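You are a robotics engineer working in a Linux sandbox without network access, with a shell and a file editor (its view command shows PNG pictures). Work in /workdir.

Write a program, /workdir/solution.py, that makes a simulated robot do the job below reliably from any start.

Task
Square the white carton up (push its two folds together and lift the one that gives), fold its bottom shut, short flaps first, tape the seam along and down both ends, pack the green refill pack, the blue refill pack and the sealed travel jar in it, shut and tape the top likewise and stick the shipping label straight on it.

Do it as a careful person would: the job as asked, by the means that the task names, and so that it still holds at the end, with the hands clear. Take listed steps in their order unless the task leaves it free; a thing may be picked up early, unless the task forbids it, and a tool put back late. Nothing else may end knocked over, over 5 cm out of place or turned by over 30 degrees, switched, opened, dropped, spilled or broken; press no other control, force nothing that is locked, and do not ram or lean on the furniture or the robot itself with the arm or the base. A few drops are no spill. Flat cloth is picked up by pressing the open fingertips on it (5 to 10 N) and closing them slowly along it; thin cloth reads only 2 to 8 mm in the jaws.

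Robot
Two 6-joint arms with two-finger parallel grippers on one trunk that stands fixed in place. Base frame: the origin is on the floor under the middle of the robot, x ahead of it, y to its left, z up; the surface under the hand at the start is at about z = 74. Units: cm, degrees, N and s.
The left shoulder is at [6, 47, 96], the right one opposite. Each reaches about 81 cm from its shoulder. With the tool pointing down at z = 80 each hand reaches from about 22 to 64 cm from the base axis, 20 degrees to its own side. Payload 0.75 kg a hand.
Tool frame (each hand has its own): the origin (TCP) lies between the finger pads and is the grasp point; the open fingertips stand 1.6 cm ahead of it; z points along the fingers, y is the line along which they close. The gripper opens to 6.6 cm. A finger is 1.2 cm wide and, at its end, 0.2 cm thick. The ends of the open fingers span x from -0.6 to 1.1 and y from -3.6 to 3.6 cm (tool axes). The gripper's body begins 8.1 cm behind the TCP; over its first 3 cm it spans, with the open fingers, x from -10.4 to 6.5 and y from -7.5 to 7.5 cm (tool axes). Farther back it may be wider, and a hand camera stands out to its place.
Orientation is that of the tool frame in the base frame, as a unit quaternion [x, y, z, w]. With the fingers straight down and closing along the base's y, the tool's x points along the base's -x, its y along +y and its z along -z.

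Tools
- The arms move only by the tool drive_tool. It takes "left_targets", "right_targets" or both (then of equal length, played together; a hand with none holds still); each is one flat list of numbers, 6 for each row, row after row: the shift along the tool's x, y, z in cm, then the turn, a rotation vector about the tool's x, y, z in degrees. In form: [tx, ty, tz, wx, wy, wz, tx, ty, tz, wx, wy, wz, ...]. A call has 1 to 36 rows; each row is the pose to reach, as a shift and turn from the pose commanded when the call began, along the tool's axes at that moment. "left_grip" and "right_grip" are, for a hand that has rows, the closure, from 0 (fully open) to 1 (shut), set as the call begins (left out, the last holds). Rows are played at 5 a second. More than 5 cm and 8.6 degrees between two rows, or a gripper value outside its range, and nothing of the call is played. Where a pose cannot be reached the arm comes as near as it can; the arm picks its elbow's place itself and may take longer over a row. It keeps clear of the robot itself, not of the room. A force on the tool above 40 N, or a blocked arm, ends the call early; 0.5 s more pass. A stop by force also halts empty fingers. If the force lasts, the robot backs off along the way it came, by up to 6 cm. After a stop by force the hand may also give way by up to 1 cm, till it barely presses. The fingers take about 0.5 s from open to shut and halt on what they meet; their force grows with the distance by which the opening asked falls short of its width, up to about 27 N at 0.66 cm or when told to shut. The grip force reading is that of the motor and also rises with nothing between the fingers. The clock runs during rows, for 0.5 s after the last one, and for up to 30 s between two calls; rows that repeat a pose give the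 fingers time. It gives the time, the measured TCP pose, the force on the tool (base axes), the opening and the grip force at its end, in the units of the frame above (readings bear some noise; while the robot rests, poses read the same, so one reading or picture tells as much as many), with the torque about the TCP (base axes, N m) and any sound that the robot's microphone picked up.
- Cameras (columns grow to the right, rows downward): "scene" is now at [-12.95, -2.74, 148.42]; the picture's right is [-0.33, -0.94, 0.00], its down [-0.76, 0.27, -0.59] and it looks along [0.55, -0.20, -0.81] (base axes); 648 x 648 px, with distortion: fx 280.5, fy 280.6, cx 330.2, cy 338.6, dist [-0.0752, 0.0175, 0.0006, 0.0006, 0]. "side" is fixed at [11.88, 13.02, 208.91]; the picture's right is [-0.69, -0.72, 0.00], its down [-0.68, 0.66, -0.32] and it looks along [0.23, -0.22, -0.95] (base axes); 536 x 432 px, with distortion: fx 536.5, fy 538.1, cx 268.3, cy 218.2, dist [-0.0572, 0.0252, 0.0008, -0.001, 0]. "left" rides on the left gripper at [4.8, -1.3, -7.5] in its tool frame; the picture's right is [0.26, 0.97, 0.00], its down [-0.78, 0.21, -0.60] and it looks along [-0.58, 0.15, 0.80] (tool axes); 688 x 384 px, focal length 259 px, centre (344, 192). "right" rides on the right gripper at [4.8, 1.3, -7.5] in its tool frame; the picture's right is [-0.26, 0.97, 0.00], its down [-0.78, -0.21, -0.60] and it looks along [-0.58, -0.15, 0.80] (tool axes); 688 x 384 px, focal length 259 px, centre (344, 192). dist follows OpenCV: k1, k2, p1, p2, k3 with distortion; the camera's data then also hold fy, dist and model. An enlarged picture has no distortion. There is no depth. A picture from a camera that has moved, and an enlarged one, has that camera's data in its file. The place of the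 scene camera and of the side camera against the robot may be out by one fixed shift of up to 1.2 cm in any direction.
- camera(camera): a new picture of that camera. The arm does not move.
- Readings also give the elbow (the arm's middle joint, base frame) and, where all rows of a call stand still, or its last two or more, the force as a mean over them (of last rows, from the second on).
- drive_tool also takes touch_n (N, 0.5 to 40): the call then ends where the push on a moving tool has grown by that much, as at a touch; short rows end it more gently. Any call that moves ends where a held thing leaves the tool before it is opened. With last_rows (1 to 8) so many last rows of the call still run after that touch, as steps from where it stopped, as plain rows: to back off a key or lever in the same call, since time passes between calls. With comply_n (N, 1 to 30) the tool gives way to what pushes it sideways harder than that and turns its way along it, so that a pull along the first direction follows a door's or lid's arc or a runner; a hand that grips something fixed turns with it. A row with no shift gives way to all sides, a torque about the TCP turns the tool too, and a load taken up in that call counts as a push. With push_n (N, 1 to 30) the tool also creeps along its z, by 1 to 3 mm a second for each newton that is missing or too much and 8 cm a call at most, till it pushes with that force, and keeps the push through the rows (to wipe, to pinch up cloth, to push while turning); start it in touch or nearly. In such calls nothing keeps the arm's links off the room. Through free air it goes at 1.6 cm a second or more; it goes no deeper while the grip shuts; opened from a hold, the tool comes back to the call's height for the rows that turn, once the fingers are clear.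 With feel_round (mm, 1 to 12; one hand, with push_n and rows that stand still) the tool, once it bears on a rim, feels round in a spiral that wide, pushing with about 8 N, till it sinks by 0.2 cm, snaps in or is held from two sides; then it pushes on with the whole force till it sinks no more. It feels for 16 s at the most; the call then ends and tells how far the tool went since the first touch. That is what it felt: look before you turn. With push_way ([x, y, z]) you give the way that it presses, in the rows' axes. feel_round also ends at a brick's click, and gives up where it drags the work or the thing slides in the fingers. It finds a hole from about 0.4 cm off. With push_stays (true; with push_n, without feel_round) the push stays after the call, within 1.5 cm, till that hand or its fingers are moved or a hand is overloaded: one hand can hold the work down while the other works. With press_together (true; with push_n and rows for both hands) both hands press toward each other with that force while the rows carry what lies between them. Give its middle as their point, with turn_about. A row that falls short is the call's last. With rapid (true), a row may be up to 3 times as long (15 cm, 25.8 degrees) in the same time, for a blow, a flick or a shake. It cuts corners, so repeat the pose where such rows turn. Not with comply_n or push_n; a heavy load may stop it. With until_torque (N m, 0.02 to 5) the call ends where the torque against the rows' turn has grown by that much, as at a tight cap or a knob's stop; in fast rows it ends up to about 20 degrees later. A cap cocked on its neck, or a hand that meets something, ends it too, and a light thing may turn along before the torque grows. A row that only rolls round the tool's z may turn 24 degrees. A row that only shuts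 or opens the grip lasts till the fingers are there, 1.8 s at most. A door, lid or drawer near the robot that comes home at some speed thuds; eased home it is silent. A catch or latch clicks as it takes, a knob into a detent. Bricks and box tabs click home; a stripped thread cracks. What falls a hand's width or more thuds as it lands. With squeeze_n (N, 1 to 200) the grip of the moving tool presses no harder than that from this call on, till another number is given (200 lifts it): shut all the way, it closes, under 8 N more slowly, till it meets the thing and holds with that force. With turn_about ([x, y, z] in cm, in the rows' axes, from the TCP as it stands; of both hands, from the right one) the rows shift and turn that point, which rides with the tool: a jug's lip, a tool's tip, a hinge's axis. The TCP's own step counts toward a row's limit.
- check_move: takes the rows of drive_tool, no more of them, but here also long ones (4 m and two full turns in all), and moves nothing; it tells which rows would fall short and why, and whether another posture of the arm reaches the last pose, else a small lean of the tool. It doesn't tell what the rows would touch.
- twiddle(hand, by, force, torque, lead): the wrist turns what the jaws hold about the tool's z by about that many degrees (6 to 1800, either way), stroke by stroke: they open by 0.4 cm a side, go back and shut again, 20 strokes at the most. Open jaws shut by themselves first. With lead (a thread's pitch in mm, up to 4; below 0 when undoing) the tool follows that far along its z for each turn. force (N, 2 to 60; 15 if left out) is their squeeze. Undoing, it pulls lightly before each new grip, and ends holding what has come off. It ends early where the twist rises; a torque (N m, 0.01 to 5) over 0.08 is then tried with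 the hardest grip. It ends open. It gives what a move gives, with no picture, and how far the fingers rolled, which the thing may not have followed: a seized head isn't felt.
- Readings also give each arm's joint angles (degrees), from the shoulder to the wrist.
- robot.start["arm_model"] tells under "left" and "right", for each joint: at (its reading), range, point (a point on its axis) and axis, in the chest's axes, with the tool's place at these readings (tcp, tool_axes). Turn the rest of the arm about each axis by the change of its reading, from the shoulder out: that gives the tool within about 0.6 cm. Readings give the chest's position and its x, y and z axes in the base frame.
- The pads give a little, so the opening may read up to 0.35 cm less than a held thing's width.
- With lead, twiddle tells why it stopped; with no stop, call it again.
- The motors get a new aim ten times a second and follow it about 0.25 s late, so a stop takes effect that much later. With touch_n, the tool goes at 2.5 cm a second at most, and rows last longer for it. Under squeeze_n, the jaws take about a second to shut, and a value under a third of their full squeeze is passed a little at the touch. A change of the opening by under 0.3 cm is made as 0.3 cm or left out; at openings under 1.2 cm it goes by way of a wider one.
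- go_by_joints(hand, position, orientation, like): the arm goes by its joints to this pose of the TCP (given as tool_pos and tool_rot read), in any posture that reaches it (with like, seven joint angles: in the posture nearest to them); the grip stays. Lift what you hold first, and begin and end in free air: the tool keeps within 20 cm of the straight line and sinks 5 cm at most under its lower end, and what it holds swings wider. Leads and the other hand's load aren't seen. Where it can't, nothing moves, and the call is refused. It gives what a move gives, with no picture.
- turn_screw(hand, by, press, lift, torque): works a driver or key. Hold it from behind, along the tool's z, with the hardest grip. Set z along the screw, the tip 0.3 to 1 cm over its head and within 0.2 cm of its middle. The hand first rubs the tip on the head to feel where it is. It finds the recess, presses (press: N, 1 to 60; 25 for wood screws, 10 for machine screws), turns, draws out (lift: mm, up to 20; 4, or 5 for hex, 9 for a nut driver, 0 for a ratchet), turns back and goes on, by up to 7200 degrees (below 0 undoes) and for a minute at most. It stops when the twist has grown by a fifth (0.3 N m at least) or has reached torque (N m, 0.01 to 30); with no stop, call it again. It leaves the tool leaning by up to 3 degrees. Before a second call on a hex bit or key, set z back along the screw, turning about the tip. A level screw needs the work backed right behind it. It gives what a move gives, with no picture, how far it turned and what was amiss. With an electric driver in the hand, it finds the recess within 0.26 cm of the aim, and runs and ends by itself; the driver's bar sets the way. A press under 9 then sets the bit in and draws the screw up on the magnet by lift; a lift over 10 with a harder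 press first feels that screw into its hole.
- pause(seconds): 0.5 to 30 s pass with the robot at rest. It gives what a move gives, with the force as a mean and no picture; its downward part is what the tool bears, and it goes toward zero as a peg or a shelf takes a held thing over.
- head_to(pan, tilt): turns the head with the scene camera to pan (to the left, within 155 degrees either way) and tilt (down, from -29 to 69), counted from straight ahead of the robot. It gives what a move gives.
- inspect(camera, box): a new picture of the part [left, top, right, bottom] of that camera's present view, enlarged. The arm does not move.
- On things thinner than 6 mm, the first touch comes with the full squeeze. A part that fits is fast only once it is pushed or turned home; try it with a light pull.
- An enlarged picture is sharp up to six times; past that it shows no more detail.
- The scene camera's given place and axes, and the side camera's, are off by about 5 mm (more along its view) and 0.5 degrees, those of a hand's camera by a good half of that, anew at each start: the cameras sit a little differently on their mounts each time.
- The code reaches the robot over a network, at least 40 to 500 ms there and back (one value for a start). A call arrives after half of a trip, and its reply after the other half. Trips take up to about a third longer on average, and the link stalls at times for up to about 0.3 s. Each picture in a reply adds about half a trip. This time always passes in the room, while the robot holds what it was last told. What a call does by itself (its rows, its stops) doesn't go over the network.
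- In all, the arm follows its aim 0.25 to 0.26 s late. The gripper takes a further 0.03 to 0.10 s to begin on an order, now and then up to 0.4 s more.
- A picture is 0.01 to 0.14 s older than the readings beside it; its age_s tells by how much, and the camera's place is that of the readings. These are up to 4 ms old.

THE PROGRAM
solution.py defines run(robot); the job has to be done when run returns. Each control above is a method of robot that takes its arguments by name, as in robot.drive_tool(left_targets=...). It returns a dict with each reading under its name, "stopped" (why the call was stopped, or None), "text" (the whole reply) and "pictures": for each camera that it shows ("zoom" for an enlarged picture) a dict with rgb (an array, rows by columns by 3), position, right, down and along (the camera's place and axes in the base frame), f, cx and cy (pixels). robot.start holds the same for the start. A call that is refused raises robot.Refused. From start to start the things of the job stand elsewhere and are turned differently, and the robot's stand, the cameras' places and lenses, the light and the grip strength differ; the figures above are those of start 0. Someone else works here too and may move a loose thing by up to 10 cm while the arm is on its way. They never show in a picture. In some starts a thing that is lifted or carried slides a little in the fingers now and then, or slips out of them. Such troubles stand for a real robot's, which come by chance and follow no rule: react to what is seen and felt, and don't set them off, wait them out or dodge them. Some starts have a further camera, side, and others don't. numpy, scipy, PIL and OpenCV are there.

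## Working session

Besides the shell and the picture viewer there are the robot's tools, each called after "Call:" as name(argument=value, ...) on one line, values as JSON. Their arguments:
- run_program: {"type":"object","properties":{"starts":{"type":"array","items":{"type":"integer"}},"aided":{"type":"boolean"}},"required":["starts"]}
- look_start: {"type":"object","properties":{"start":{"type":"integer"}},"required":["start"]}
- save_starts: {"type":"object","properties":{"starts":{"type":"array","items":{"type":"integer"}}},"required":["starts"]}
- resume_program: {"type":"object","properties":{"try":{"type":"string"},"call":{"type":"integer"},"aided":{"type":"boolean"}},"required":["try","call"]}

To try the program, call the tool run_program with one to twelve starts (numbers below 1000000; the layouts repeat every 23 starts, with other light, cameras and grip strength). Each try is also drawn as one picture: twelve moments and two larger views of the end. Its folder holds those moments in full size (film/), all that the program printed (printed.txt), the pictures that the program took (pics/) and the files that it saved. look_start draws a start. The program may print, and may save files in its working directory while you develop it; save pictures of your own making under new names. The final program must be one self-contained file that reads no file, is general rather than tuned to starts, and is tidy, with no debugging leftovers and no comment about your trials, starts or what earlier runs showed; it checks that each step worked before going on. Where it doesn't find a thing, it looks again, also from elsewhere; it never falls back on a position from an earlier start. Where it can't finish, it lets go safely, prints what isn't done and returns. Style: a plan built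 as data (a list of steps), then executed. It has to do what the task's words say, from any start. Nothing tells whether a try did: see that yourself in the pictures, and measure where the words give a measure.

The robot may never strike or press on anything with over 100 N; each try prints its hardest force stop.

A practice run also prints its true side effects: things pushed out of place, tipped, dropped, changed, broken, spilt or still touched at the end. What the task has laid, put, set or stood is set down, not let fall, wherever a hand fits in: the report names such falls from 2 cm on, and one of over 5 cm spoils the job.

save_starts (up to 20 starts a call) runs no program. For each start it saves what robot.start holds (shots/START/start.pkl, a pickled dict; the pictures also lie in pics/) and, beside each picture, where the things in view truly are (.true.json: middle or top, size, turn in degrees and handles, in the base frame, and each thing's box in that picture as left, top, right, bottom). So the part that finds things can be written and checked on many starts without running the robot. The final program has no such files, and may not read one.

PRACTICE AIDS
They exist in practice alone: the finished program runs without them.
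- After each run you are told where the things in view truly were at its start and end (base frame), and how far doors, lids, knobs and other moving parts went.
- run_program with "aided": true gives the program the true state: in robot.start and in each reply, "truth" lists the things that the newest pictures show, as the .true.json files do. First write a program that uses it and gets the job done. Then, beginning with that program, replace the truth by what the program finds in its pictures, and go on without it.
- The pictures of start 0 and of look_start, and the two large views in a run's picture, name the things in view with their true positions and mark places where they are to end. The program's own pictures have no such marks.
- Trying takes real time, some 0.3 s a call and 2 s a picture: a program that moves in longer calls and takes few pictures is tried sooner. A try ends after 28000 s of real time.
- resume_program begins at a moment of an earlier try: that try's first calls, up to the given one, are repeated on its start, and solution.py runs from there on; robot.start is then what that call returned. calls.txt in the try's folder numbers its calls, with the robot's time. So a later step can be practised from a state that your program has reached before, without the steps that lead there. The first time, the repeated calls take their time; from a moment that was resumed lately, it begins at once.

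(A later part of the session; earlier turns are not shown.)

```bash
cd /workdir; sed -n 420,920p src/f_job.py
```

```text
        return places[np.argmax(np.minimum(merit, 3) - 0.02 * norm(spot(places) - spot(self.gun)))]

    def take_gun(self):
        """Lift the gun till it hangs, and swing the hand on round to the side of its steel plate."""
        driver, arm = self.driver, self.right
        self.grip_gun()
        del driver.blocks['gun']
        place, swing, arm.thing = self.airing_place(), PITCH + 28, 'gun'
        start, end = arm.aim, place @ gun_hold(20)
        self.set_hold(inverse(end) @ place)
        driver.line(arm, [shift(9 * Z) @ start, shift(0, 0, 103 - between(start, end, 0.5)[2, 3]) @ between(start, end, 0.5), end], step=1.5, turn=4)
        for tries_left in 2, 1, 0:
            driver.line(arm, [place @ gun_hold(pitch) for pitch in (35, swing)], turn=4, rest=3)
            driver.line(arm, place @ gun_hold(PITCH), turn=4, rest=3)
            self.set_hold(inverse(shift(-1, 0, 0.5) @ gun_hold(PITCH)))
            driver.travel(arm, self.gun_way((19, 4, 35))[0], upright=True, step=3, turn=5)
            driver.line(arm, arm.aim, rest=2)
            self.see_held_gun(1.5)
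            swing += PITCH - self.pitch
            if self.pitch > PITCH - 8 or not tries_left or arm.ease(place @ gun_hold(swing)) < -1:
                return
            driver.travel(arm, place @ gun_hold(PITCH), upright=True, step=3, turn=5)

    @property
    def pitch(self):
        """The angle between the fingers and the held gun's handle."""
        return atan(self.hold[2, 2], self.hold[2, 0])

    def gun_way(self, *keys):
        """The hand's poses for these places and leans of the gun."""
        return self.top @ [gun_at(*key) for key in keys] @ inverse(self.hold)

    def gun_miss(self, key):
        """How far the roller is from where it should be, in the carton's axes."""
        return vec(key[0], 0, key[1]) - spot(inverse(self.top) @ self.right.pose @ self.hold)

    def lead_gun(self, keys, free, **options):
        """Lead the roller through these keys, making up for the arm's lag along the `free` axes."""
        for key in keys:
            self.driver.line(self.right, shift(self.top[:3, :3] @ self.trim) @ self.gun_way(key), **{'step': 0.7, 'turn': 3, **options})
            self.trim += np.clip(self.gun_miss(key), -1.2, 1.2) * free

    def see_roller(self):
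        """Where the roller is, in the carton's axes; the next keys are counted from there."""
        self.see_held_gun(0.4)
        aimed, roller = spot(inverse(self.top) @ [self.right.aim, self.right.pose] @ self.hold)
        self.trim = aimed - roller
        return roller

    def take_drift(self, hold):
        """Go on with this hold, but with the roller as far across the seam as it was last seen."""
        pose, across = self.right.pose, self.top[:3, 1]
        self.set_hold(inverse(pose) @ shift(across * (spot(pose @ self.hold - pose @ hold) @ across)) @ pose @ hold)

    def see_drift(self):
        """Where the roller is while the gun bends in the jaws; only its drift across the seam is made up for."""
        hold, trim = self.hold, self.trim
        roller = self.see_roller()
        self.take_drift(hold)
        self.trim = trim * (X + Z) + self.trim * Y
        return roller

    def centre_roller(self, key):
        """Bring the roller to this key in free air, right over the seam."""
        for _ in range(4):
            self.lead_gun([key, key], X + Y + Z, step=1, rest=2)
            self.see_roller()
            if norm(self.gun_miss(key) / vec(0.6, 0.35, 0.8)) < 1:
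                break
        if norm(self.gun_miss(key)) > 1.4:
            raise Trouble('the roller does not get to its place')
        self.unloaded = self.hold

    def reach_wall(self):
        """Carry the gun over the left hand to the left end wall."""
        way = self.gun_way((14, 15, 38), (-9, 15.5, 40), (-15.5, 9, 35), (-16, 2, 26), (-15, -3, 17))
        self.driver.line(self.right, way, step=2.5, turn=4, rest=3)
        self.see_roller()
        self.lead_gun([(-14.5, -6.5, 14)], X + Y + Z, step=1.5, rest=2)
        self.centre_roller((-13.7, -6.5, 14))

    def tape_left_wall(self):
        """Lean the roller on the wall, as hard as the gun bears in the jaws, and roll up it onto the top."""
        self.lead_gun([(x, -6.5, 14 + 1.4 * (-13.5 - x)) for x in (-12, -11, -10, -9, -8, -7)], Y)
        for z, lean in (-5.5, 6), (-4, 9), (-2.5, 13), (-1, 17):
            self.see_drift()
            self.lead_gun([(-7, z, lean)], Y + Z, step=0.5)
        self.lead_gun([(-7, 0, 18)], Y + Z, step=0.5)
        for z in 0.8, 1.3, 1.7, 2.1, 2.5:
            self.lead_gun([(-7, z, 18)], Y, step=0.25, rest=3)
            if self.see_drift()[0] > -9.6:
                return
        raise Trouble('the roller does not get onto the carton')

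    def roll(self, xs):
        """Press the roller on the top and roll it along the seam."""
        right = self.right
        for x in xs:
            self.trim[2] = spot(right.aim @ self.hold)[2] - self.top[2, 3] - 1.3
            self.lead_gun([(x, 1.3, lean_at(x))], X + Y, rest=2, **right.pushing(-Z, 11))
            if abs(self.gun_miss((x, 1.3))[2]) > 3.5:
                raise Trouble('the roller has left the carton')

    def lift_roller(self):
        self.driver.nudge(self.right, 3 * Z, step=0.7)
        self.take_drift(self.unloaded)
        self.trim *= Y
        x = spot(inverse(self.top) @ self.right.pose @ self.hold)[0]
        self.lead_gun([(x, 2.8, lean_at(x))], X + Y + Z)

    def tape_top(self):
        """Roll along the seam; where the roller has strayed or the tape has not followed, set it down anew."""
        driver, left, right = self.driver, self.left, self.right
        holding = True
        self.press(right, 11, 0.7 * X)
        for _ in range(12):
            laid, (x, across, _) = self.see_seam(), self.see_roller()
            if laid > 8 and x > 9.6:
                return
            if laid < max(x - 3.2, -10) or abs(across) > 0.65:
                self.lift_roller()
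                x = max(min(laid - 0.5, x), -9.3)
                self.centre_roller((x, 2.6, lean_at(x)))
                self.lead_gun([(x, 1.2, lean_at(x))], Y, step=0.4)
                self.press(right, 11, 0.9 * X)
                self.see_roller()
                self.roll([x + 1, x + 2])
            else:
                if holding:
                    self.press(right, 11)
                    driver.line(left, [shift(9 * Z) @ left.aim, self.top @ shift(0, -6, 4) @ NEAR_FLAP[0, 0]], step=1.5)
                    holding = False
                self.roll(np.linspace(x, 10.3 if x > 3 else x + 6, 5)[1:])
        raise Trouble('the tape does not take on the seam')

    def tape_right_wall(self):
        """Roll down the wall against the left hand, and tip the blade onto the tape."""
        driver, left, right = self.driver, self.left, self.right
        stop = driver.choose(left, self.top @ LEFT_STOP, ['carton'])
        driver.travel(left, stop[0], OPEN)
        driver.settle(left, stop[0], 0.3)
        driver.line(left, left.lag @ stop[1:], step=0.8)
        self.press(left, 12, 0.5 * X)
        self.take_drift(self.unloaded)
        self.trim *= Y
        self.lead_gun([(11.3, 1.5, 38), (12.7, 1.7, 45)], Y)
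        self.see_roller()
        self.lead_gun([(14.2, 1.2, 65), (14.5, 0, 85)], X + Y + Z)
        self.see_taped((3, 3, 10))
        self.centre_roller((14.2, -1.2, 85))
        self.lead_gun([(13.3, -1.2, 85), (12.5, -1.2, 85)], Y + Z)
        driver.line(right, right.aim, rest=8, **right.pushing(-self.top[:3, 0], 8))
        self.see_roller()
        for z, lean in (-1.5, 85), (-3, 85), (-4.5, 85), (-5.5, 85), (-5.5, 70), (-5.5, 55), (-5.5, 47), (-5.5, 42), (-5.5, 37):
            self.trim[0] = spot(inverse(self.top) @ right.aim @ self.hold)[0] - 13
            driver.heard = ''
            self.lead_gun([(13, z, lean)], Y + Z, step=0.5, rest=2, **right.pushing(-self.top[:3, 0], 8))
            if 'snap' in driver.heard and lean < 55:
                break
        self.trim *= Y + Z
        self.lead_gun([(16, -5.5, 45), (20, -2, 35)], Y)
        driver.line(left, [shift(-1.5 * self.top[:3, 0] + 5 * Z) @ left.aim, shift(4 * Z) @ stop[0]])
        driver.park(left)

    def put_gun_back(self):
        """Set its nose on the table and lay it down, while it turns in the jaws."""
        driver, arm = self.driver, self.right
        self.see_held_gun(0.4)
        hand, home = inverse(self.hold), self.gun
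        way = driver.choose(arm, [[home @ spin(Y, rise, (1.4, 0, -GUN_HEIGHT)) @ shift(spot(hand) - GUN_GRIP) @ gun_hold(pitch)
                                   for rise, pitch in zip(np.linspace(66, 0, 7), np.linspace(self.pitch, tilt - 90, 7))]
                                  for tilt in (20, 10, 30)], ['gun'])
        driver.travel(arm, shift(5 * Z) @ way[0], upright=True, step=3, turn=5)
        driver.line(arm, [*way[:-1], shift(0.4 * Z) @ way[-1]], step=1, turn=4, rest=3)
        for _ in range(3):
            driver.grip(arm, 5.5)
            arm.unload()
            self.set_gun(home)
            self.clear_away(arm, 9)
            self.see_gun()
            if strides(home, self.gun, 3, 15) < 1:
                return
            self.grip_gun()
            driver.line(arm, shift(0.5 * Z) @ home @ inverse(self.gun) @ arm.aim, step=1, turn=3, rest=3)
        raise Trouble('the tape gun is not back in its place')

    def check_tape(self):
        """Look at the seam from above, and at each end wall with a hand."""
        driver = self.driver
        self.see_taped()
        laid, depths = self.see_seam(), []
        for arm in driver.arms:
            driver.travel(arm, driver.choose(arm, self.top @ wall_view(-arm.side))[0], OPEN)
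            depths.append(self.see_wall_tape(arm))
        if laid < 10 or min(depths) < 3:
            raise Trouble('the tape does not run along the seam and down both ends')

    # ---- packing

    def turn_over(self):
        """Take the carton by its end walls between both hands, and roll it onto its bottom where it can be packed."""
        driver = self.driver
        if self.top[2, 3] < ON_BOTTOM + 1:
            return self.see_standing()
        goal = self.standing_place(ON_BOTTOM, [
            (self.left, [[packed(name, end, z) @ packing_holds(name)[0] for name, end, z in (
                ('blue pack', -1, 0), ('blue pack', -1, 12), ('jar', 0, 22), ('blue pack', 1, 0))]]),
            (self.left, NEAR_PINCH), (self.right, FLARE[:, [0, -1]]),
            *[(arm, shift(0, 0, ON_FLAPS - ON_BOTTOM) @ end_press(-arm.side, 1)[:, -2:]) for arm in driver.arms]], -3)
        for _ in range(4):
            self.see_taped()
            tops = [between(self.top, shift(0, 0, ON_FLAPS - ON_BOTTOM) @ goal, share) for share in (0, 0, 0, 0.3, 0.7, 1, 1, 1)]
            options = [{arm: tops @ end_press(-arm.side, way) for arm in driver.arms} for way in (1, -1)]
            option = max(options, key=lambda option: min(driver.merit(arm, ways, ['carton'], 4).max() for arm, ways in option.items()))
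            ways = {arm: driver.choose(arm, ways, ['carton'], 4) for arm, ways in option.items()}
            for arm, way in ways.items():
                driver.travel(arm, way[0], 4)
                driver.settle(arm, way[0], 0.3)
            if not self.see_taped():
                break
        driver.lines({arm: way[1] for arm, way in ways.items()}, step=0.8, rest=3)
        driver.lines({arm: way[2:-2] for arm, way in ways.items()}, step=1, turn=5, rest=3)
        hover = goal @ shift(0, 0, 6.4 + 3 - WALL)
        for _ in range(3):
            seen = self.see_carried(hover)
            if self.quality < 0.3 or strides(seen, hover, 1, 4) < 1:
                break
            mends = [hover @ spin(X, share * turn_of(inverse(hover) @ seen)[0]) @ inverse(seen) for share in (0, 0.3, 0.6, 1)]
            mend = max(mends, key=lambda mend: min(0, *(arm.ease(mend @ arm.aim) for arm in ways)))
            driver.lines({arm: mend @ arm.aim for arm in ways}, step=1, turn=4, rest=3)
        driver.lines({arm: shift(-6.4 * Z) @ arm.aim for arm in ways}, step=1, rest=3)
        driver.lines({arm: shift(0.7 * Z) @ arm.aim @ shift(-4.1 * Z) for arm in ways}, step=0.8)
        self.flaps = np.zeros(4)
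        self.set_standing(goal)
        for arm in driver.arms:
            self.clear_away(arm)
        self.see_standing(give=(20, 20, 30, 30))

    def spread_flap(self):
        """Bend the far flap outward, to make room for the hand's camera."""
        driver, left, right = self.driver, self.left, self.right
        for _ in range(5):
            pinch, flare = self.top @ NEAR_PINCH[0], self.top @ FLARE[0]
            driver.travel(left, pinch[0], 5)
            driver.travel(right, flare[0], 0)
            if self.see_standing(give=(0, 0, 0, 0)):
                continue
            driver.line(left, pinch[1], step=1.5)
            driver.grip(left, 0)
            driver.line(right, flare[1:], step=0.8, rest=3)
            driver.line(right, [flare[3], shift(5 * Z) @ flare[2]])
            driver.line(left, [pinch[1], pinch[0]], 5, step=1.2)
            self.flaps[3] = -30
            self.set_standing(self.top)
            for arm in right, left:
                driver.park(arm)
            self.see_standing(give=(0, 0, 20, 35))
            if self.spread:
                return
        raise Trouble('the far flap does not stay spread')

    def pack(self, name, end):
        """Set one of the goods down in the carton, at its left (-1) or right (1) end or in its middle (0)."""
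        driver, arm = self.driver, self.left
        grasps = packing_holds(name)
        for _ in range(5):
            ways = [[shift(z * Z) @ self.goods[name] @ grasp for z in (0, 8)] + [self.top @ packed(name, end, 12) @ grasps[0]]
                    for grasp in grasps]
            if driver.merit(arm, ways, [name, 'carton']).max() < 0.3 and self.stow(name):
                continue
            grasp = inverse(self.goods[name]) @ driver.choose(arm, ways, [name, 'carton'])[0]
            if self.take(arm, name, grasp):
                break
            driver.park(arm)
            self.see_item(name)
        else:
            raise Trouble(f'the {name} could not be picked up')
        place = packed(name, end) @ grasps[0] @ inverse(grasp) @ inverse(self.hold)
        for _ in range(4):
            driver.travel(arm, self.top @ shift(4 * min(end, 0), 0, 22) @ place, upright=True, step=3)
            if not self.see_standing(give=(0, 0, 0, 0)):
                break
        for z in 17, 6, 2:
            driver.line(arm, arm.lag @ shift(z * Z) @ self.top @ place, step=1.2)
            driver.settle(arm, shift(z * Z) @ self.top @ place, 0.25, X + Y)
        driver.nudge(arm, -3 * Z, step=0.5)
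        driver.grip(arm, OPEN)
        arm.unload()
        driver.line(arm, [shift(z * Z) @ self.top @ place for z in (4, 14)], step=1.5)
        driver.line(arm, self.top @ [shift(4 * min(end, 0), 0, 19) @ place, PEEK])
        if self.see_packed(name, level(7 * end, 1.5, GOODS[name][2] - 11.6, heading(place @ self.hold))) is None:
            raise Trouble(f'the {name} is not in its place in the carton')

    # ---- the label

    def labelling_place(self):
        """Chooses how the hand is swung on the label; gives the place at which the carton lets it work so."""
        driver, best = self.driver, None
        places = self.grid(ON_BOTTOM, np.arange(-25, -3, 1.5), range(-110, -44, 5))
        for swing in range(0, 61, 10):
            approach = self.label @ label_approach(swing)
            hand = self.left.balls(approach, 3).reshape(-1, 4)
            reach = driver.merit(self.left, approach[None], ['label', 'feeder', 'carton'], 3)[0]

            def merit(places):
                gaps = [box_gap((place @ shift(0, 0, -WALL), vec(END, SIDE, WALL) + 0.5), hand).min() for place in places]
                return np.minimum(np.minimum(self.standing_room(places), gaps), reach)

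            place = self.station(places, merit, [
                (self.left, [LABEL_SPOT @ label_laying(swing)[[0, -2]]]), (self.right, on_top(1)),
                *[(arm, end_hold(-arm.side)[:, :1]) for arm in driver.arms]],
                self.top, self.top)
            rating = min(self.margin, 1.5) + (place is self.top) - swing / 100
            if best is None or rating > best[0]:
                best = rating, swing, place
            if rating > 1.7:
                break
        self.swing = best[1]
        self.margin = best[0]
        return best[2]

    def slide_carton(self, goal, has_moved):
        """Take the carton by its end walls between both hands, and slide it to a new place."""
        driver = self.driver
        ways = {arm: driver.choose(arm, np.hstack([self.top @ end_hold(-arm.side), goal @ end_hold(-arm.side)[:, ::-1]]), ['carton'], 5)
                for arm in driver.arms}
        for arm, way in ways.items():
            driver.travel(arm, way[0], 5)
            driver.settle(arm, way[0], 0.3)
        if not has_moved():
            driver.lines({arm: arm.lag @ way[1] for arm, way in ways.items()}, step=0.8, rest=3)
            driver.lines({arm: shift(0.6 * Z + spot(arm.lag) * X) @ way[2] for arm, way in ways.items()}, step=0.8, turn=3, rest=3)
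            driver.lines({arm: way[3] for arm, way in ways.items()}, step=1)
            self.set_standing(goal)
        for arm in driver.arms:
            driver.park(arm)
        has_moved()

    def take_label(self):
        """Pinch the end that juts out of the feeder, and peel the label off."""
        driver, arm = self.driver, self.left
        self.see_taped()
        for _ in range(6):
            self.see_label()
            goal = self.labelling_place()
            if goal is not self.top:
                self.slide_carton(goal, self.see_taped)
                continue
            approach = self.label @ label_approach(self.swing)
            driver.travel(arm, approach[0], 3)
            driver.settle(arm, approach[0], 0.15)
            driver.line(arm, arm.lag @ approach[1], step=0.8)
            driver.settle(arm, approach[1], 0.15)
            driver.grip(arm, 0)
            driver.line(arm, self.label @ [label_pinch(self.swing, x, z) for x, z in ((0.3, 2), (0.8, 4), (1.5, 7), (1.5, 14))], step=0.7)
            arm.load = placed(inverse(label_pinch(self.swing, pitch=-12)), box_balls(LABEL))
            del driver.blocks['label']
            driver.travel(arm, self.top @ LABEL_SPOT @ label_pinch(self.swing, 2, 11), step=2)
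            arm.unload()
            if self.locate(self.features(spot(self.label), 12), LABEL_MODEL, self.label, (3, 3, 15))[1] < 0.6:
                return
        raise Trouble('the label could not be taken')

    def lay_label(self):
        """Turn the hanging label straight, and lay it down."""
        driver, arm = self.driver, self.left
        for _ in range(4):
            if not self.see_taped():
                break
            driver.line(arm, self.top @ LABEL_SPOT @ label_pinch(self.swing, 2, 11))
        place, way = self.top @ LABEL_SPOT, label_laying(self.swing)
        driver.settle(arm, place @ way[0], 0.2)
        for _ in range(4):
            hanging = shift(spot(arm.pose - place @ way[0]) * Z) @ self.top @ LABEL_SPOT @ shift(2, 0, 8.5)
            seen = self.see_held_label(hanging)
            if self.quality < 0.3 or strides(seen, hanging, 0.4, 1.2) < 1:
                break
            place = hanging @ inverse(seen) @ shift(spot(arm.pose - place @ way[0]) * (X + Y)) @ place
            driver.line(arm, hanging @ inverse(seen) @ arm.aim, turn=3, rest=3)
        for pose in place @ way[1:-1]:
            driver.line(arm, shift(spot(arm.lag) * vec(1, 1, 0.6)) @ pose, step=0.5)

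    def dab(self, x):
        """Press on the label with both fingertips of the right hand."""
        driver, arm, place = self.driver, self.right, self.top @ LABEL_SPOT
        above, on = driver.choose(arm, either(place @ [dabbing(x, z) for z in (3.5, 0)]), ['carton'], 4)
        driver.travel(arm, above, 4)
        driver.line(arm, shift(spot(arm.lag) * (X + Y)) @ on, step=0.8)
        self.press(arm, 9)

    def press_label(self):
        """Let go of the label while the right hand holds it, and press it on all along."""
        driver, left, right = self.driver, self.left, self.right
        self.dab(2)
        driver.grip(left, 1.2)
        driver.nudge(left, self.top[:3, :3] @ (-5.5, 0, 0), step=0.6)
        driver.nudge(left, self.top[:3, :3] @ (-6, 0, 5), step=1)
        driver.park(left)
        for x in 4.3, 0, -2.2, -4.3:
            driver.nudge(right, 4 * Z)
            self.dab(x)
        self.clear_away(right)
        self.see_taped()
        place = self.top @ LABEL_SPOT
        self.stuck = self.find('label on the carton', STUCK_LABEL_MODEL, place, [(3, 3, 20)], 0.4)
        if strides(place, self.stuck, 2.5, 5) > 1:
            raise Trouble('the label is not straight')

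    # ---- getting out of trouble

    def withdraw(self, arm):
        """Lift a hand off its work, put back what it holds, and park it."""
        driver, thing = self.driver, arm.thing
        if thing is None or arm.gap < 1.2:
            arm.unload()
            driver.grip(arm, max(arm.gap, 3))
        inward = unit((arm.shoulder - spot(arm.aim)) * (X + Y))
        lifts = np.array([shift(10 * Z + reach * inward) @ arm.aim for reach in (0, 3, 6, 10)])
        if arm.pose[2, 3] < ON_FLAPS + 10 or arm.thing == 'gun':
            driver.line(arm, lifts[np.argmax(np.minimum(arm.ease(lifts), 0))], step=1)
        if arm.thing == 'gun':
            self.put_gun_back()
        elif arm.thing:
            self.set_down(arm, self.goods[thing])
        driver.park(arm)
        if thing in GOODS:
            self.see_item(thing)

    def recover(self):
        """Bring both hands to rest and look at the carton anew; tells whether the hands are at rest."""
        busy = [self.right, self.left]
        for arm in busy * 2:
            with suppress(*self.troubles):
                if arm in busy:
                    self.withdraw(arm)
                    busy.remove(arm)
        with suppress(*self.troubles):
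            if self.stands:
                self.see_standing(give=(60, 60, 60, 60))
            elif 'unseen' not in self.driver.blocks:
                self.see_lying(give=45)
        return not busy


# ---------------------------------------------------------------- the plan
# Each step is what it does and its actions. After a trouble the hands let go, and the step begins anew.

def shutting(end):
    return [(f'fold the short flaps of the {end}', [(Job.fold_short_flaps,)]),
            (f'shut and tape the {end}', [(Job.shut_long_flaps,), (Job.take_gun,), (Job.reach_wall,), (Job.tape_left_wall,),
                                          (Job.tape_top,), (Job.tape_right_wall,), (Job.put_gun_back,), (Job.check_tape,)])]


PLAN = [('find the things', [(Job.survey,)]),
        ('make room for the carton', [(Job.clear_goods,)]),
        ('square the carton up', [(Job.square_up,)]),
        ('stand it with its bottom up', [(Job.stand_up,)]),
        *shutting('bottom'),
        ('turn it over', [(Job.turn_over,)]),
        ('spread its far flap', [(Job.spread_flap,)]),
        ('pack the green refill pack', [(Job.pack, 'green pack', -1)]),
        ('pack the blue refill pack', [(Job.pack, 'blue pack', 1)]),
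        ('pack the travel jar', [(Job.pack, 'jar', 0)]),
        *shutting('top'),
        ('stick the label on', [(Job.take_label,), (Job.lay_label,), (Job.press_label,)])]
TRIES = 4


def carry_out(job, title, actions):
    """Tells whether the step was done."""
    for _ in range(TRIES):
        try:
            for action, *arguments in actions:
                action(job, *arguments)
            return True
        except job.troubles as trouble:
            print(f'Could not {title}: {trouble}.')
            if not job.recover():
                break
    return False


def execute(job, plan):
    for number, (title, actions) in enumerate(plan):
        if not carry_out(job, title, actions):
            print('Not done:', '; '.join(title for title, _ in plan[number:]))
            return
    print('The carton is packed, taped and labelled.')


def run(robot):
    execute(Job(robot), PLAN)
```

```bash
cd /workdir; cat src/e_sight.py src/e_ways.py
```

```text
# ---------------------------------------------------------------- seeing the things

class Sight:
    """Knows where the things are. Each see_ method looks anew and tells whether the thing has moved."""

    def __init__(self, robot):
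        self.driver, self.eye = Driver(robot), Eye(robot)
        self.calibration = Calibration(self.driver, self.eye)
        self.goods, self.shear, self.flaps, self.stands = {}, 2, np.zeros(4), False

    def features(self, point, half=None, hand=None, masked=True):
        """Of the scene camera's picture about a point, or of the picture from a hand."""
        balls = np.concatenate([arm.balls(arm.pose, loaded=False) for arm in self.driver.arms])[:None if masked else 0]
        if hand is None:
            return Features(self.eye.look(point, half), point, balls, self.white)
        view = self.eye.look_from(hand)
        grey = (view.grey > 0.45 * np.percentile(view.grey, 95)) & (np.ptp(view.rgb, axis=2) < 0.25 * view.grey)
        return Features(view, point, balls, np.percentile(view.rgb[grey], 35, axis=0))

    @staticmethod
    def locate(features, model, pose, spread):
        """Fit a rigid model that lies level, near this pose."""
        z, size = pose[2, 3], norm(model[:, :2]).mean()
        found = features.fit(lambda params: posed(levels(params, z), model),
                             (*spot(pose)[:2], heading(pose)), spread, (1, 1, 50 / size))
        return levels(found, z), features.quality(posed(levels(found, z), model))

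    def find(self, name, model, pose, spreads, least):
        """Look for a thing ever more widely about this pose, and then closely where it seems to be."""
        size = norm(model[:, :2]).max()
        for spread in spreads:
            found, quality = self.locate(self.features(spot(pose), max(spread[:2]) + size), model, pose, spread)
            if max(spread[:2]) > 15:
                found, quality = self.locate(self.features(spot(found), 4 + size), model, found, (3, 3, min(15, spread[2])))
            if quality > least:
                return found
        raise Trouble(f'the {name} is not to be seen')

    def see_table(self):
        """The table's colour, which stands for white, and its front and left edge."""
        view = self.eye.look(vec(40, 0, TABLE), 65)
        xs, ys = np.arange(16, 66, 0.2), np.arange(-60, 64, 0.2)
        rgb = view.at(view.pixel(np.dstack(np.broadcast_arrays(xs, ys[:, None], TABLE))))
        self.white = np.nanmedian(rgb[ys < 30][:, (xs > 32) & (xs < 38)], (0, 1))
        ahead = np.nanmedian(rgb[ys < 30][:, xs < 38].mean(2), axis=0)
        self.edge = xs[2 + np.argmax(ahead[4:] - ahead[:-4])]
        across = np.nanmedian(rgb[ys > 25][:, xs > self.edge].mean(2), axis=1)
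        drops = np.nan_to_num(across[:-5] - across[5:])
        self.side_edge = ys[ys > 25][3 + np.argmax(drops > 0.5 * drops.max())]

    def see_all(self):
        self.see_table()
        blocks, middle = self.driver.blocks, self.edge + 18
        for name, half in GOODS.items():
            self.goods.setdefault(name, level(middle, 10, TABLE + half[2], 0))
            self.see_item(name, (24, 32))
        self.set_label(self.find('label', LABEL_MODEL, level(middle + 10, 8, TABLE + 7.5, 0), [(20, 22, 45)], 0.6))
        self.gun = level(middle + 15, -62, TABLE + GUN_HEIGHT, 0)
        self.see_gun((24, 24, 45))
        self.flat = level(middle, -18, TABLE, -80)
        self.see_lying((18, 18, 32))
        far = carry(self.flat, [(-END, 14, 0), (26, 14, 0)])
        front = max(min(far[:, 0].max() + 1, 62), self.edge + 38)
        blocks['leaflet'] = [(shift(front + 15, far[:, 1].mean(), 87), vec(15, 26, 14))]
        blocks.pop('unseen', None)

    def set_label(self, label):
        self.label = label
        self.driver.blocks.update(feeder=[(label @ shift(2.6, 0, -3.8), FEEDER)], label=[(label, LABEL - 0.7)])

    def see_label(self):
        old = self.label
        self.set_label(self.find('label', LABEL_MODEL, old, [(12, 12, 30)], 0.6))
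        return strides(old, self.label, 0.6, 5) > 1

    def see_held_label(self, label):
        """Where the label is that should hang at this pose, reckoned as if it lay flat."""
        tip = carry(label, -4.2 * X)

        def model(params):
            tilts = screw(0 * params[..., :3], params[..., [3, 4, 2]] * (X + Y))
            return posed(levels(params, tip[2]) @ tilts @ shift(4.2 * X), HANGING_LABEL_MODEL)

        features = self.features(carry(label, -2 * Z), 11)
        found = features.fit(model, (*tip[:2], heading(label), 0, 0), (2, 2, 20, 5, 6), (1, 1, 7, 14, 7))
        self.quality = features.quality(model(found))
        return levels(found, tip[2]) @ shift(4.2 * X)

    def set_item(self, name, pose):
        self.goods[name] = pose
        self.driver.blocks[name] = [(pose, GOODS[name])]

    def see_item(self, name, reach=(12, 12)):
        old, turn = self.goods[name], 0 if name == 'jar' else 180
        self.set_item(name, self.find(name, GOODS_MODELS[name], old, [(*reach, turn), (35, 40, turn)], 0.55))
        return strides(old, self.goods[name], 0.5, 6) > 1

    def see_item_from(self, arm, name):
        """Tells whether the item lies under the hand."""
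        old = self.goods[name]
        new, self.quality = self.locate(self.features(spot(old), hand=arm), GOODS_MODELS[name], old,
                                        (2, 2, 0 if name == 'jar' else 15))
        if self.quality > 0.42:
            self.set_item(name, new)
        return self.quality > 0.42

    def see_packed(self, name, place):
        """Where one of the goods is in the carton, in its axes, as the left hand sees it; None if it isn't there."""
        old = self.top @ place
        new, self.quality = self.locate(self.features(spot(old), hand=self.driver.left), GOODS_MODELS[name], old,
                                        (3, 3, 0 if name == 'jar' else 25))
        return inverse(self.top) @ new if self.quality > 0.42 else None

    def set_gun(self, gun):
        self.gun = gun
        self.driver.blocks['gun'] = [(gun @ shift(-8, 5, 0), vec(9.6, 6.7, GUN_HEIGHT)),
                                     (gun @ shift(-23.5, 3.8, 0), vec(6, 1.8, 1.8))]

    def see_gun(self, spread=(12, 12, 40)):
        self.set_gun(self.find('tape gun', LYING_GUN_MODEL, self.gun, [spread, (30, 30, 60)], 0.5))

    def see_gun_from(self, arm):
        """Tells whether the gun lies under the hand."""
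        new, self.quality = self.locate(self.features(carry(self.gun, (-14, 5, 0)), hand=arm), LYING_GUN_MODEL,
                                        self.gun, (2.5, 2.5, 6))
        if self.quality > 0.42:
            self.set_gun(new)
        return self.quality > 0.42

    def set_hold(self, hold):
        self.hold = hold
        self.driver.right.load = placed(hold, GUN_BALLS)

    def see_held_gun(self, slip):
        """Finds how the gun sits in the right hand; `slip` is how far it may have slid there.

        Its distance from the camera is that at which its handle lies between the jaws.
        """
        arm = self.driver.right
        gun, grip = arm.pose @ self.hold, spot(inverse(self.hold)) * (X + Z) + GUN_GRIP * Y
        middle = carry(gun, (-10, 5, -2.5))
        features = self.features(middle, 16, masked=False)
        sight = frame(middle, middle - features.view.eye, gun[:3, 0])
        ray = sight[:3, 2] @ gun[:3, :3]
        trust = ray / vec(slip, 0.4, slip) ** 2

        def moved(params):
            poses = sight @ screw(params[..., :3] * (X + Y), params[..., [3, 4, 2]]) @ inverse(sight) @ gun
            depth = (spot(inverse(poses) @ arm.pose) - grip) @ trust / (ray @ trust)
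            poses[..., :3, 3] += depth[..., None] * sight[:3, 2]
            return poses

        found = np.zeros(5)
        for spread in (4.5, 4.5, 15, 12, 7), (0.5, 0.5, 2, 4, 4):
            found = features.fit(lambda params: posed(moved(params), HELD_GUN_MODEL), found, spread, (1, 1, 8, 12, 15))
        self.quality = features.quality(posed(moved(found), HELD_GUN_MODEL))
        if self.quality < 0.4:
            raise Trouble('the tape gun is not to be seen in the hand')
        self.set_hold(inverse(arm.pose) @ moved(found))

    def fit_carton(self, features, shape, start, spread, steps):
        """Fit the carton; shape(parameters) gives its pose and its panels."""
        for _ in range(2):
            pose, panels = shape(np.asarray(start, float))
            shown = in_view(carton_model(panels)[:, :3], carry(inverse(pose), features.view.eye), panels)

            def model(params, layout=CARTON_LAYOUT[shown]):
                poses, panels = shape(params)
                return posed(poses, carton_model(panels, layout))

            start = features.fit(model, start, spread, steps)
            spread = np.minimum(spread, np.asarray(steps) * 1.5)
        return start, features.quality(model(start))

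    def set_lying(self, flat, shear):
        self.flat, self.shear, self.stands = flat, shear, False
        lean, height = SIDE * cos(shear), SIDE * sin(shear) + CARD / 2
        self.driver.blocks['carton'] = [(flat @ shift(lean, 0, height), vec(END + abs(lean) + 0.2, WALL + FLAP, height))]

    @staticmethod
    def lying_shape(params):
        shear = params[..., 3]
        middle = spin(X, 90 + 0 * shear)
        middle[..., 0, 3], middle[..., 2, 3] = 7.5 * cos(shear), CARD + 7.5 * sin(shear)
        return levels(params, TABLE) @ middle, carton_panels(shear, np.zeros(4), np.zeros(4))

    def see_lying(self, spread=(11, 11, 25), give=0):
        """`give` is by how much the walls' angle may have changed."""
        old, best = self.flat, (None, 0)
        searches = [(self.shear, spread, give, 0.45)] + [(shear, (24, 24, 40), 25, 1) for shear in (10, 45, 85)]
        for k, (shear, spread, give, enough) in enumerate(searches):
            if k < 2:
                features = self.features(carry(old, (SIDE * cos(shear), 0, SIDE * sin(shear))), 18 + max(spread[:2]))
            found = self.fit_carton(features, self.lying_shape, (*spot(old)[:2], heading(old), shear), (*spread, give), (1, 1, 4, 4))
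            best = max(best, found, key=lambda fit: fit[1])
            if best[1] > enough:
                break
        found, self.quality = best
        if self.quality < 0.25:
            raise Trouble('the carton is not to be seen')
        self.set_lying(levels(found, TABLE), max(found[3], 2))
        return strides(old, self.flat, 1, 4) > 1

    @property
    def spread(self):
        return self.flaps[3] < -15

    def set_standing(self, top):
        self.top, self.stands = top, True
        height = FLAP * max(cos(self.flaps).max(), 0.05)
        self.driver.blocks['carton'] = [(top @ shift(0, 0, height - 14), vec(END + 0.5, SIDE + 0.5, 14))]
        if self.spread:
            self.driver.blocks['carton'].append((top @ shift(0, SIDE, 0) @ spin(X, -45) @ shift(0, 0, FLAP / 2), vec(END, 1, FLAP / 2)))

    def standing_shape(self, params):
        lower = np.full(4, 0 if self.top[2, 3] > ON_BOTTOM + 1 else 90)
        return levels(params, self.top[2, 3] - WALL), carton_panels(params[..., 3], np.minimum(params[..., 4:], 120), lower)

    def see_standing(self, spread=(11, 11, 25), give=(30, 30, 30, 30)):
        """`give` is by how much the angles of the left, right, near and far flap may have changed.

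        A carton that may have moved by over 5 cm is also looked for more widely.
        """
        old, best = self.top, (None, 0)
        for spread in [spread] + [(16, 16, 45)] * (spread[0] > 5):
            found = self.fit_carton(self.features(carry(old, -3 * Z), 19 + max(spread[:2])), self.standing_shape,
                                    (*spot(old)[:2], heading(old), self.shear, *self.flaps),
                                    (*spread, 15 * (self.shear != 90), *give), (1, 1, 4, 6, 8, 8, 8, 8))
            best = found if found[1] > best[1] + 0.08 else best
            if best[1] > 0.4:
                break
        found, self.quality = best
        if self.quality < 0.25:
            raise Trouble('the carton is not to be seen')
        self.shear, self.flaps = found[3], np.minimum(found[4:], 120)
        self.set_standing(levels(found, old[2, 3]))
        return strides(old, self.top, 1, 4) > 1

    def tell_stance(self):
        """Whether the carton that was just seen standing rather lies."""
        standing, top = self.quality, self.top
        with suppress(Trouble):
            self.see_lying((16, 16, 45))
        if self.quality < standing + 0.1:
            self.set_standing(top)

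    def see_carried(self, axis):
        """The open carton between both hands, near this pose of the line through them; it may have rolled about it."""
        def pose(params):
            return axis @ screw(params[..., [3, 0, 0]] * (X + Y), params[..., [1, 1, 2]] * (X + Z))

        def shape(params):
            return pose(params) @ shift(-3 * Z), carton_panels(90 + 0 * params[..., 0], np.zeros(4), np.full(4, 90))

        found, self.quality = self.fit_carton(self.features(spot(axis), 24), shape, np.zeros(4), (5, 50, 8, 2), (1, 5, 4, 1))
        return pose(found)

    def see_seam(self):
        """Follows the shut carton while it is taped; tells up to which x the tape lies on the seam."""
        features = self.features(carry(self.top, -2 * Z), 18)
        top, self.quality = self.locate(features, SHUT_MODEL, self.top, (2.2, 2.2, 7))
        if self.quality > 0.47:
            self.set_standing(top)
        return self.tape_end(features, self.top, SEAM_TAPE)[0]

    def see_wall_tape(self, arm):
        """How far down its end wall the tape reaches, as the hand there sees it."""
        wall = self.top @ spin(Z, 180 * (arm.side > 0))
        return -self.tape_end(self.features(carry(wall, (END, 0, -3)), hand=arm, masked=False), wall, WALL_TAPE)[2]

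    @staticmethod
    def tape_end(features, pose, rows):
        """The place of the first row of probes in which no tape shows, or of the last row."""
        laid = features.values(posed(pose, rows.reshape(-1, 8))).reshape(len(rows), -1).max(1) > 0.5
        return rows[np.argmin(np.r_[laid[:-1], False]), 0, :3]

    def see_taped(self, spread=(11, 11, 25)):
        old = self.top
        self.flaps = np.full(4, 90.0)
        self.set_standing(self.find('taped carton', TAPED_MODEL, old, [spread, (15, 15, 40)], 0.45))
        return strides(old, self.top, 1, 4) > 1

# ---------------------------------------------------------------- the ways of the hands
# A way is a list of key poses in the frame of the thing worked on; most come as several ways to choose from.


def holds(name, offsets=(0, 3.5, -3.5), tilts=(0, 20, -20, 40, -40)):
    """Ways to hold one of the goods, in its own axes."""
    depth = GOODS[name][2] - 2.2
    turns, offsets = (range(0, 360, 30), [0]) if name == 'jar' else ((0, 180), offsets)
    return np.array([spin(Z, turn) @ shift(x, 0, depth + 1) @ spin(Y, -tilt) @ tool((0, 0, -1), -Z, Y)
                     for x, tilt, turn in product(offsets, tilts, turns)])


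DRAG = tool((8, 0, 1.3), -Z, X)
STOP = either([tool((x, 0, z), (sin(50), 0, -cos(50)), X) for x, z in ((-12.8, 0.15), (-17, 3))], (0, 20, -20))
LIPS, HANGING_LIPS = (np.array([shift(0, -11.3, 2 * SIDE + CARD / 2) @ spin(Z, swing) @ spin(X, -dip) @ frame(0 * Z, Y, up)
                                for swing, up in product((25, 10, 40, -5, 52), (Z, -Z))]) for dip in (15, 5))


def at_fold(x, z, tilt=30):
    """The leading corner of the shut fingertips at this place."""
    return tool((x + 0.6 * cos(tilt), 0, z - 0.6 * sin(tilt)), (-sin(tilt), 0, -cos(tilt)), -Y)


def astride_fold(shear, above=0.0):
    """One fingertip of the open hand on the upper wall, the other behind the right one."""
    x, z = 11 + 15 * cos(shear), 2 * CARD + 15 * sin(shear)
    behind = np.interp(shear, (62, 90, 120, 145), (-1.2, 0.35, 1.9, 3.2))
    return tool((x + behind - 3.0, 0, z - 1.4 + above), (-sin(25), 0, -cos(25)), X)


def short_flap(end, flare=0.0):
    """Ways for the open hand to fold the short flap of one end (-1 left, 1 right) down, and to pinch it."""
    def way(lean):
        tips = [(13.4 + flare, 11), (13.3 + flare, 6), (10.6, 4.6), (9, 3), (7.6, 1), (7.2, -0.8), (7.4, -2.7)]
        gaps = [OPEN] * len(tips) + [0.8]
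        across = vec(end * cos(lean), 0, -sin(lean))
        return [tool(vec(end * x, 0, z) + across * gap / 2, (-end * sin(lean), 0, -cos(lean)), X)
                for (x, z), gap in zip(tips + [(END - 0.5, -2.7)], gaps)]

    leans = (0, 8, 16, 22) if end < 0 else (0,)
    return np.concatenate([either(way(lean)) @ shift(-1.2, 0, 0) for lean in leans])


def astride(tip, out, lean=22):
    """The open hand with one fingertip at this place, the other farther `out` and lower: behind a wall."""
    return tool(vec(*tip) + (out * cos(lean) - Z * sin(lean)) * OPEN / 2, -out * sin(lean) - Z * cos(lean), out)


def far_flap(spread):
    """The way that folds the far flap, from upright or from spread outward."""
    keys = [(15.2, 2.6, 12), (13.8, 2.8, 12), (12, 4.7, 10)] if spread else [(11.3, 6.8, 3)]
    keys += [(9.4, 5.9, 7), (6.5, 5.8, 12), (4.3, 4.8, 17), (2.6, 2.8, 22), (1.6, 0.5, 22)]
    return np.array([[astride((7, y, z), Y, lean) for y, z, lean in keys]])


LEFT_STOP = either([astride((x, 0, z), -X) for x, z in ((-7.5, 6), (-7, 1.2), (-5.3, 1.2), (-5.3, 0.3))])
NEAR_FLAP = np.array([[slanted((3, y, z), 35, 35) for y, z in ((-11.5, 7.3), (-9, 6.7), (-4, 6), (-1.8, 4.8), (-1.3, 2), (-2, -0.8))]])
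NEAR_STOP = np.array([slanted((6, -y, 2.4), 35, 35) for y in (8.6, 7, 6, 7, 8)])
SEAM = np.array([[slanted((3.5, y, z), 26, 29) for y, z in ((-1, 8), (0, 5.2), (1.2, 2.8), (1.5, 1.2), (1.5, 0.5))]])


def end_press(end, way):
    """Ways for a level hand to come up to an end wall, press on it, roll the carton over one way, and let go."""
    keys = [(3, 0, 0), (-1.1, 0, 0), (-1.1, 6, 0), (-1.1, 8, 60), (-1.1, 8, 120), (-1.1, 5, 180), (-1.1, -1.4, 180), (3, -0.7, 180)]
    way = [shift(end * (END + out), 0, z - WALL - 3) @ spin(X, way * roll) @ tool(0 * Z, -end * X, Z) for out, z, roll in keys]
    return np.array([rolled(way, roll + slant) for slant in (0, 20, -20, 35, -35) for roll in (0, 180)])


NEAR_PINCH = np.array([[tool((-1, -SIDE, z), (sin(20), 0, -cos(20)), -Y) for z in (11, 1.5)]])
FLARE = np.array([[tool((1, y, z), (-sin(35), 0, -cos(35)), Y) for y, z in
                   [(5, 11), (5.5, 5.5)] + [(SIDE + 5.7 * sin(a), 5.7 * cos(a) - a / 70) for a in (10, 30, 50, 66, 82)]]])
PEEK = tool((-3, 0, 11), (sin(20), -sin(12), -1), -X)


def packed(name, end, above=0.0):
    """Where one of the goods is let go: a pack leans, so that the hand's rail stays inside the carton."""
    _, width, height = GOODS[name]
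    if not end:
        return level(0, 2.2, height - 11.95 + above, 90)
    return shift(6.6 * end, 0.9, width * sin(27) + height * cos(27) - 11.55 + above) @ spin(Y, -27 * end) @ spin(Z, 90)


def packing_holds(name):
    return holds(name, [1.7], [17])


PITCH = 25
TAPING = [(-15, -3, 15), (-9, -6.5, 9), (-9, 0, 18), (0, 1.4, 27), (11, 1.4, 30), (12.6, 0, 85), (12.6, -6, 85), (13.5, -6, 30)]


def gun_at(x, z, lean):
    """The gun with its roller at this place over the seam, its handle leaning to the right."""
    return frame((x, 0, z), Y, (-cos(lean), 0, sin(lean)))


def lean_at(x):
    """How far the gun leans while it rolls along the top."""
    return np.interp(x, (-8, 0, 3), (20, 26, 32))


def gun_hold(pitch):
    """The hand on the gun's handle, in the gun's axes; at pitch 0 the fingers point to the nose."""
    return frame(GUN_GRIP, (cos(pitch), 0, sin(pitch)), Y)


def wall_view(end):
    """Poses from which a hand's camera sees an end wall between the open fingers."""
    return np.array([[spin(Z, swing, end * END * X) @ tool((end * (END + 7), 0, 1), (-end * sin(lean), 0, -cos(lean)), -end * Y)]
                     for swing, lean in product((0, 15, -15), (20, 35, 5))])


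def end_hold(end):
    """Ways for a slanted hand to come up to an end wall and press on it."""
    return np.concatenate([either([tool((end * (END + out), 0, -4.5), (-end * sin(lean), 0, -cos(lean)), Y) for out in (3, -1.2)])
                           for lean in (55, 40, 70)])


def on_top(end):
    """Ways for a hand to come down on the shut carton near one end."""
    return np.concatenate([either([tool((8.5 * end, 0, z), (-end * sin(lean), 0, -cos(lean)), Y) for z in (4, 0)])
                           for lean in (30, 45, 60)])


LABEL_SPOT = shift(0, 2.9, 0.3)


def label_pinch(swing, x=0.0, z=0.0, pitch=25):
    """The hand on the label's near end, one finger under it; swung, it comes more from the left."""
    return shift(x - 4.2, 0, z) @ spin(Y, pitch) @ spin(Z, -swing) @ tool(0 * Z, X, -Z)


def label_approach(swing):
    return [shift(-back * cos(swing), back * sin(swing), 0) @ label_pinch(swing) for back in (4.5, 0)]


def label_laying(swing):
    """The way that lays the hanging label down about its far end, and draws the finger out from under it."""
    keys = [(2, 8.5), *[(9.9 - 9.8 * cos(a), 9.8 * sin(a)) for a in (36, 25, 14, 4)], (-4.8, 0.6)]
    return np.array([label_pinch(swing, x, z, 30 - 5 * (z > 8)) for x, z in keys])


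def dabbing(x, z):
    return tool((x, 0, z), (-sin(25), 0, -cos(25)), Y)
```

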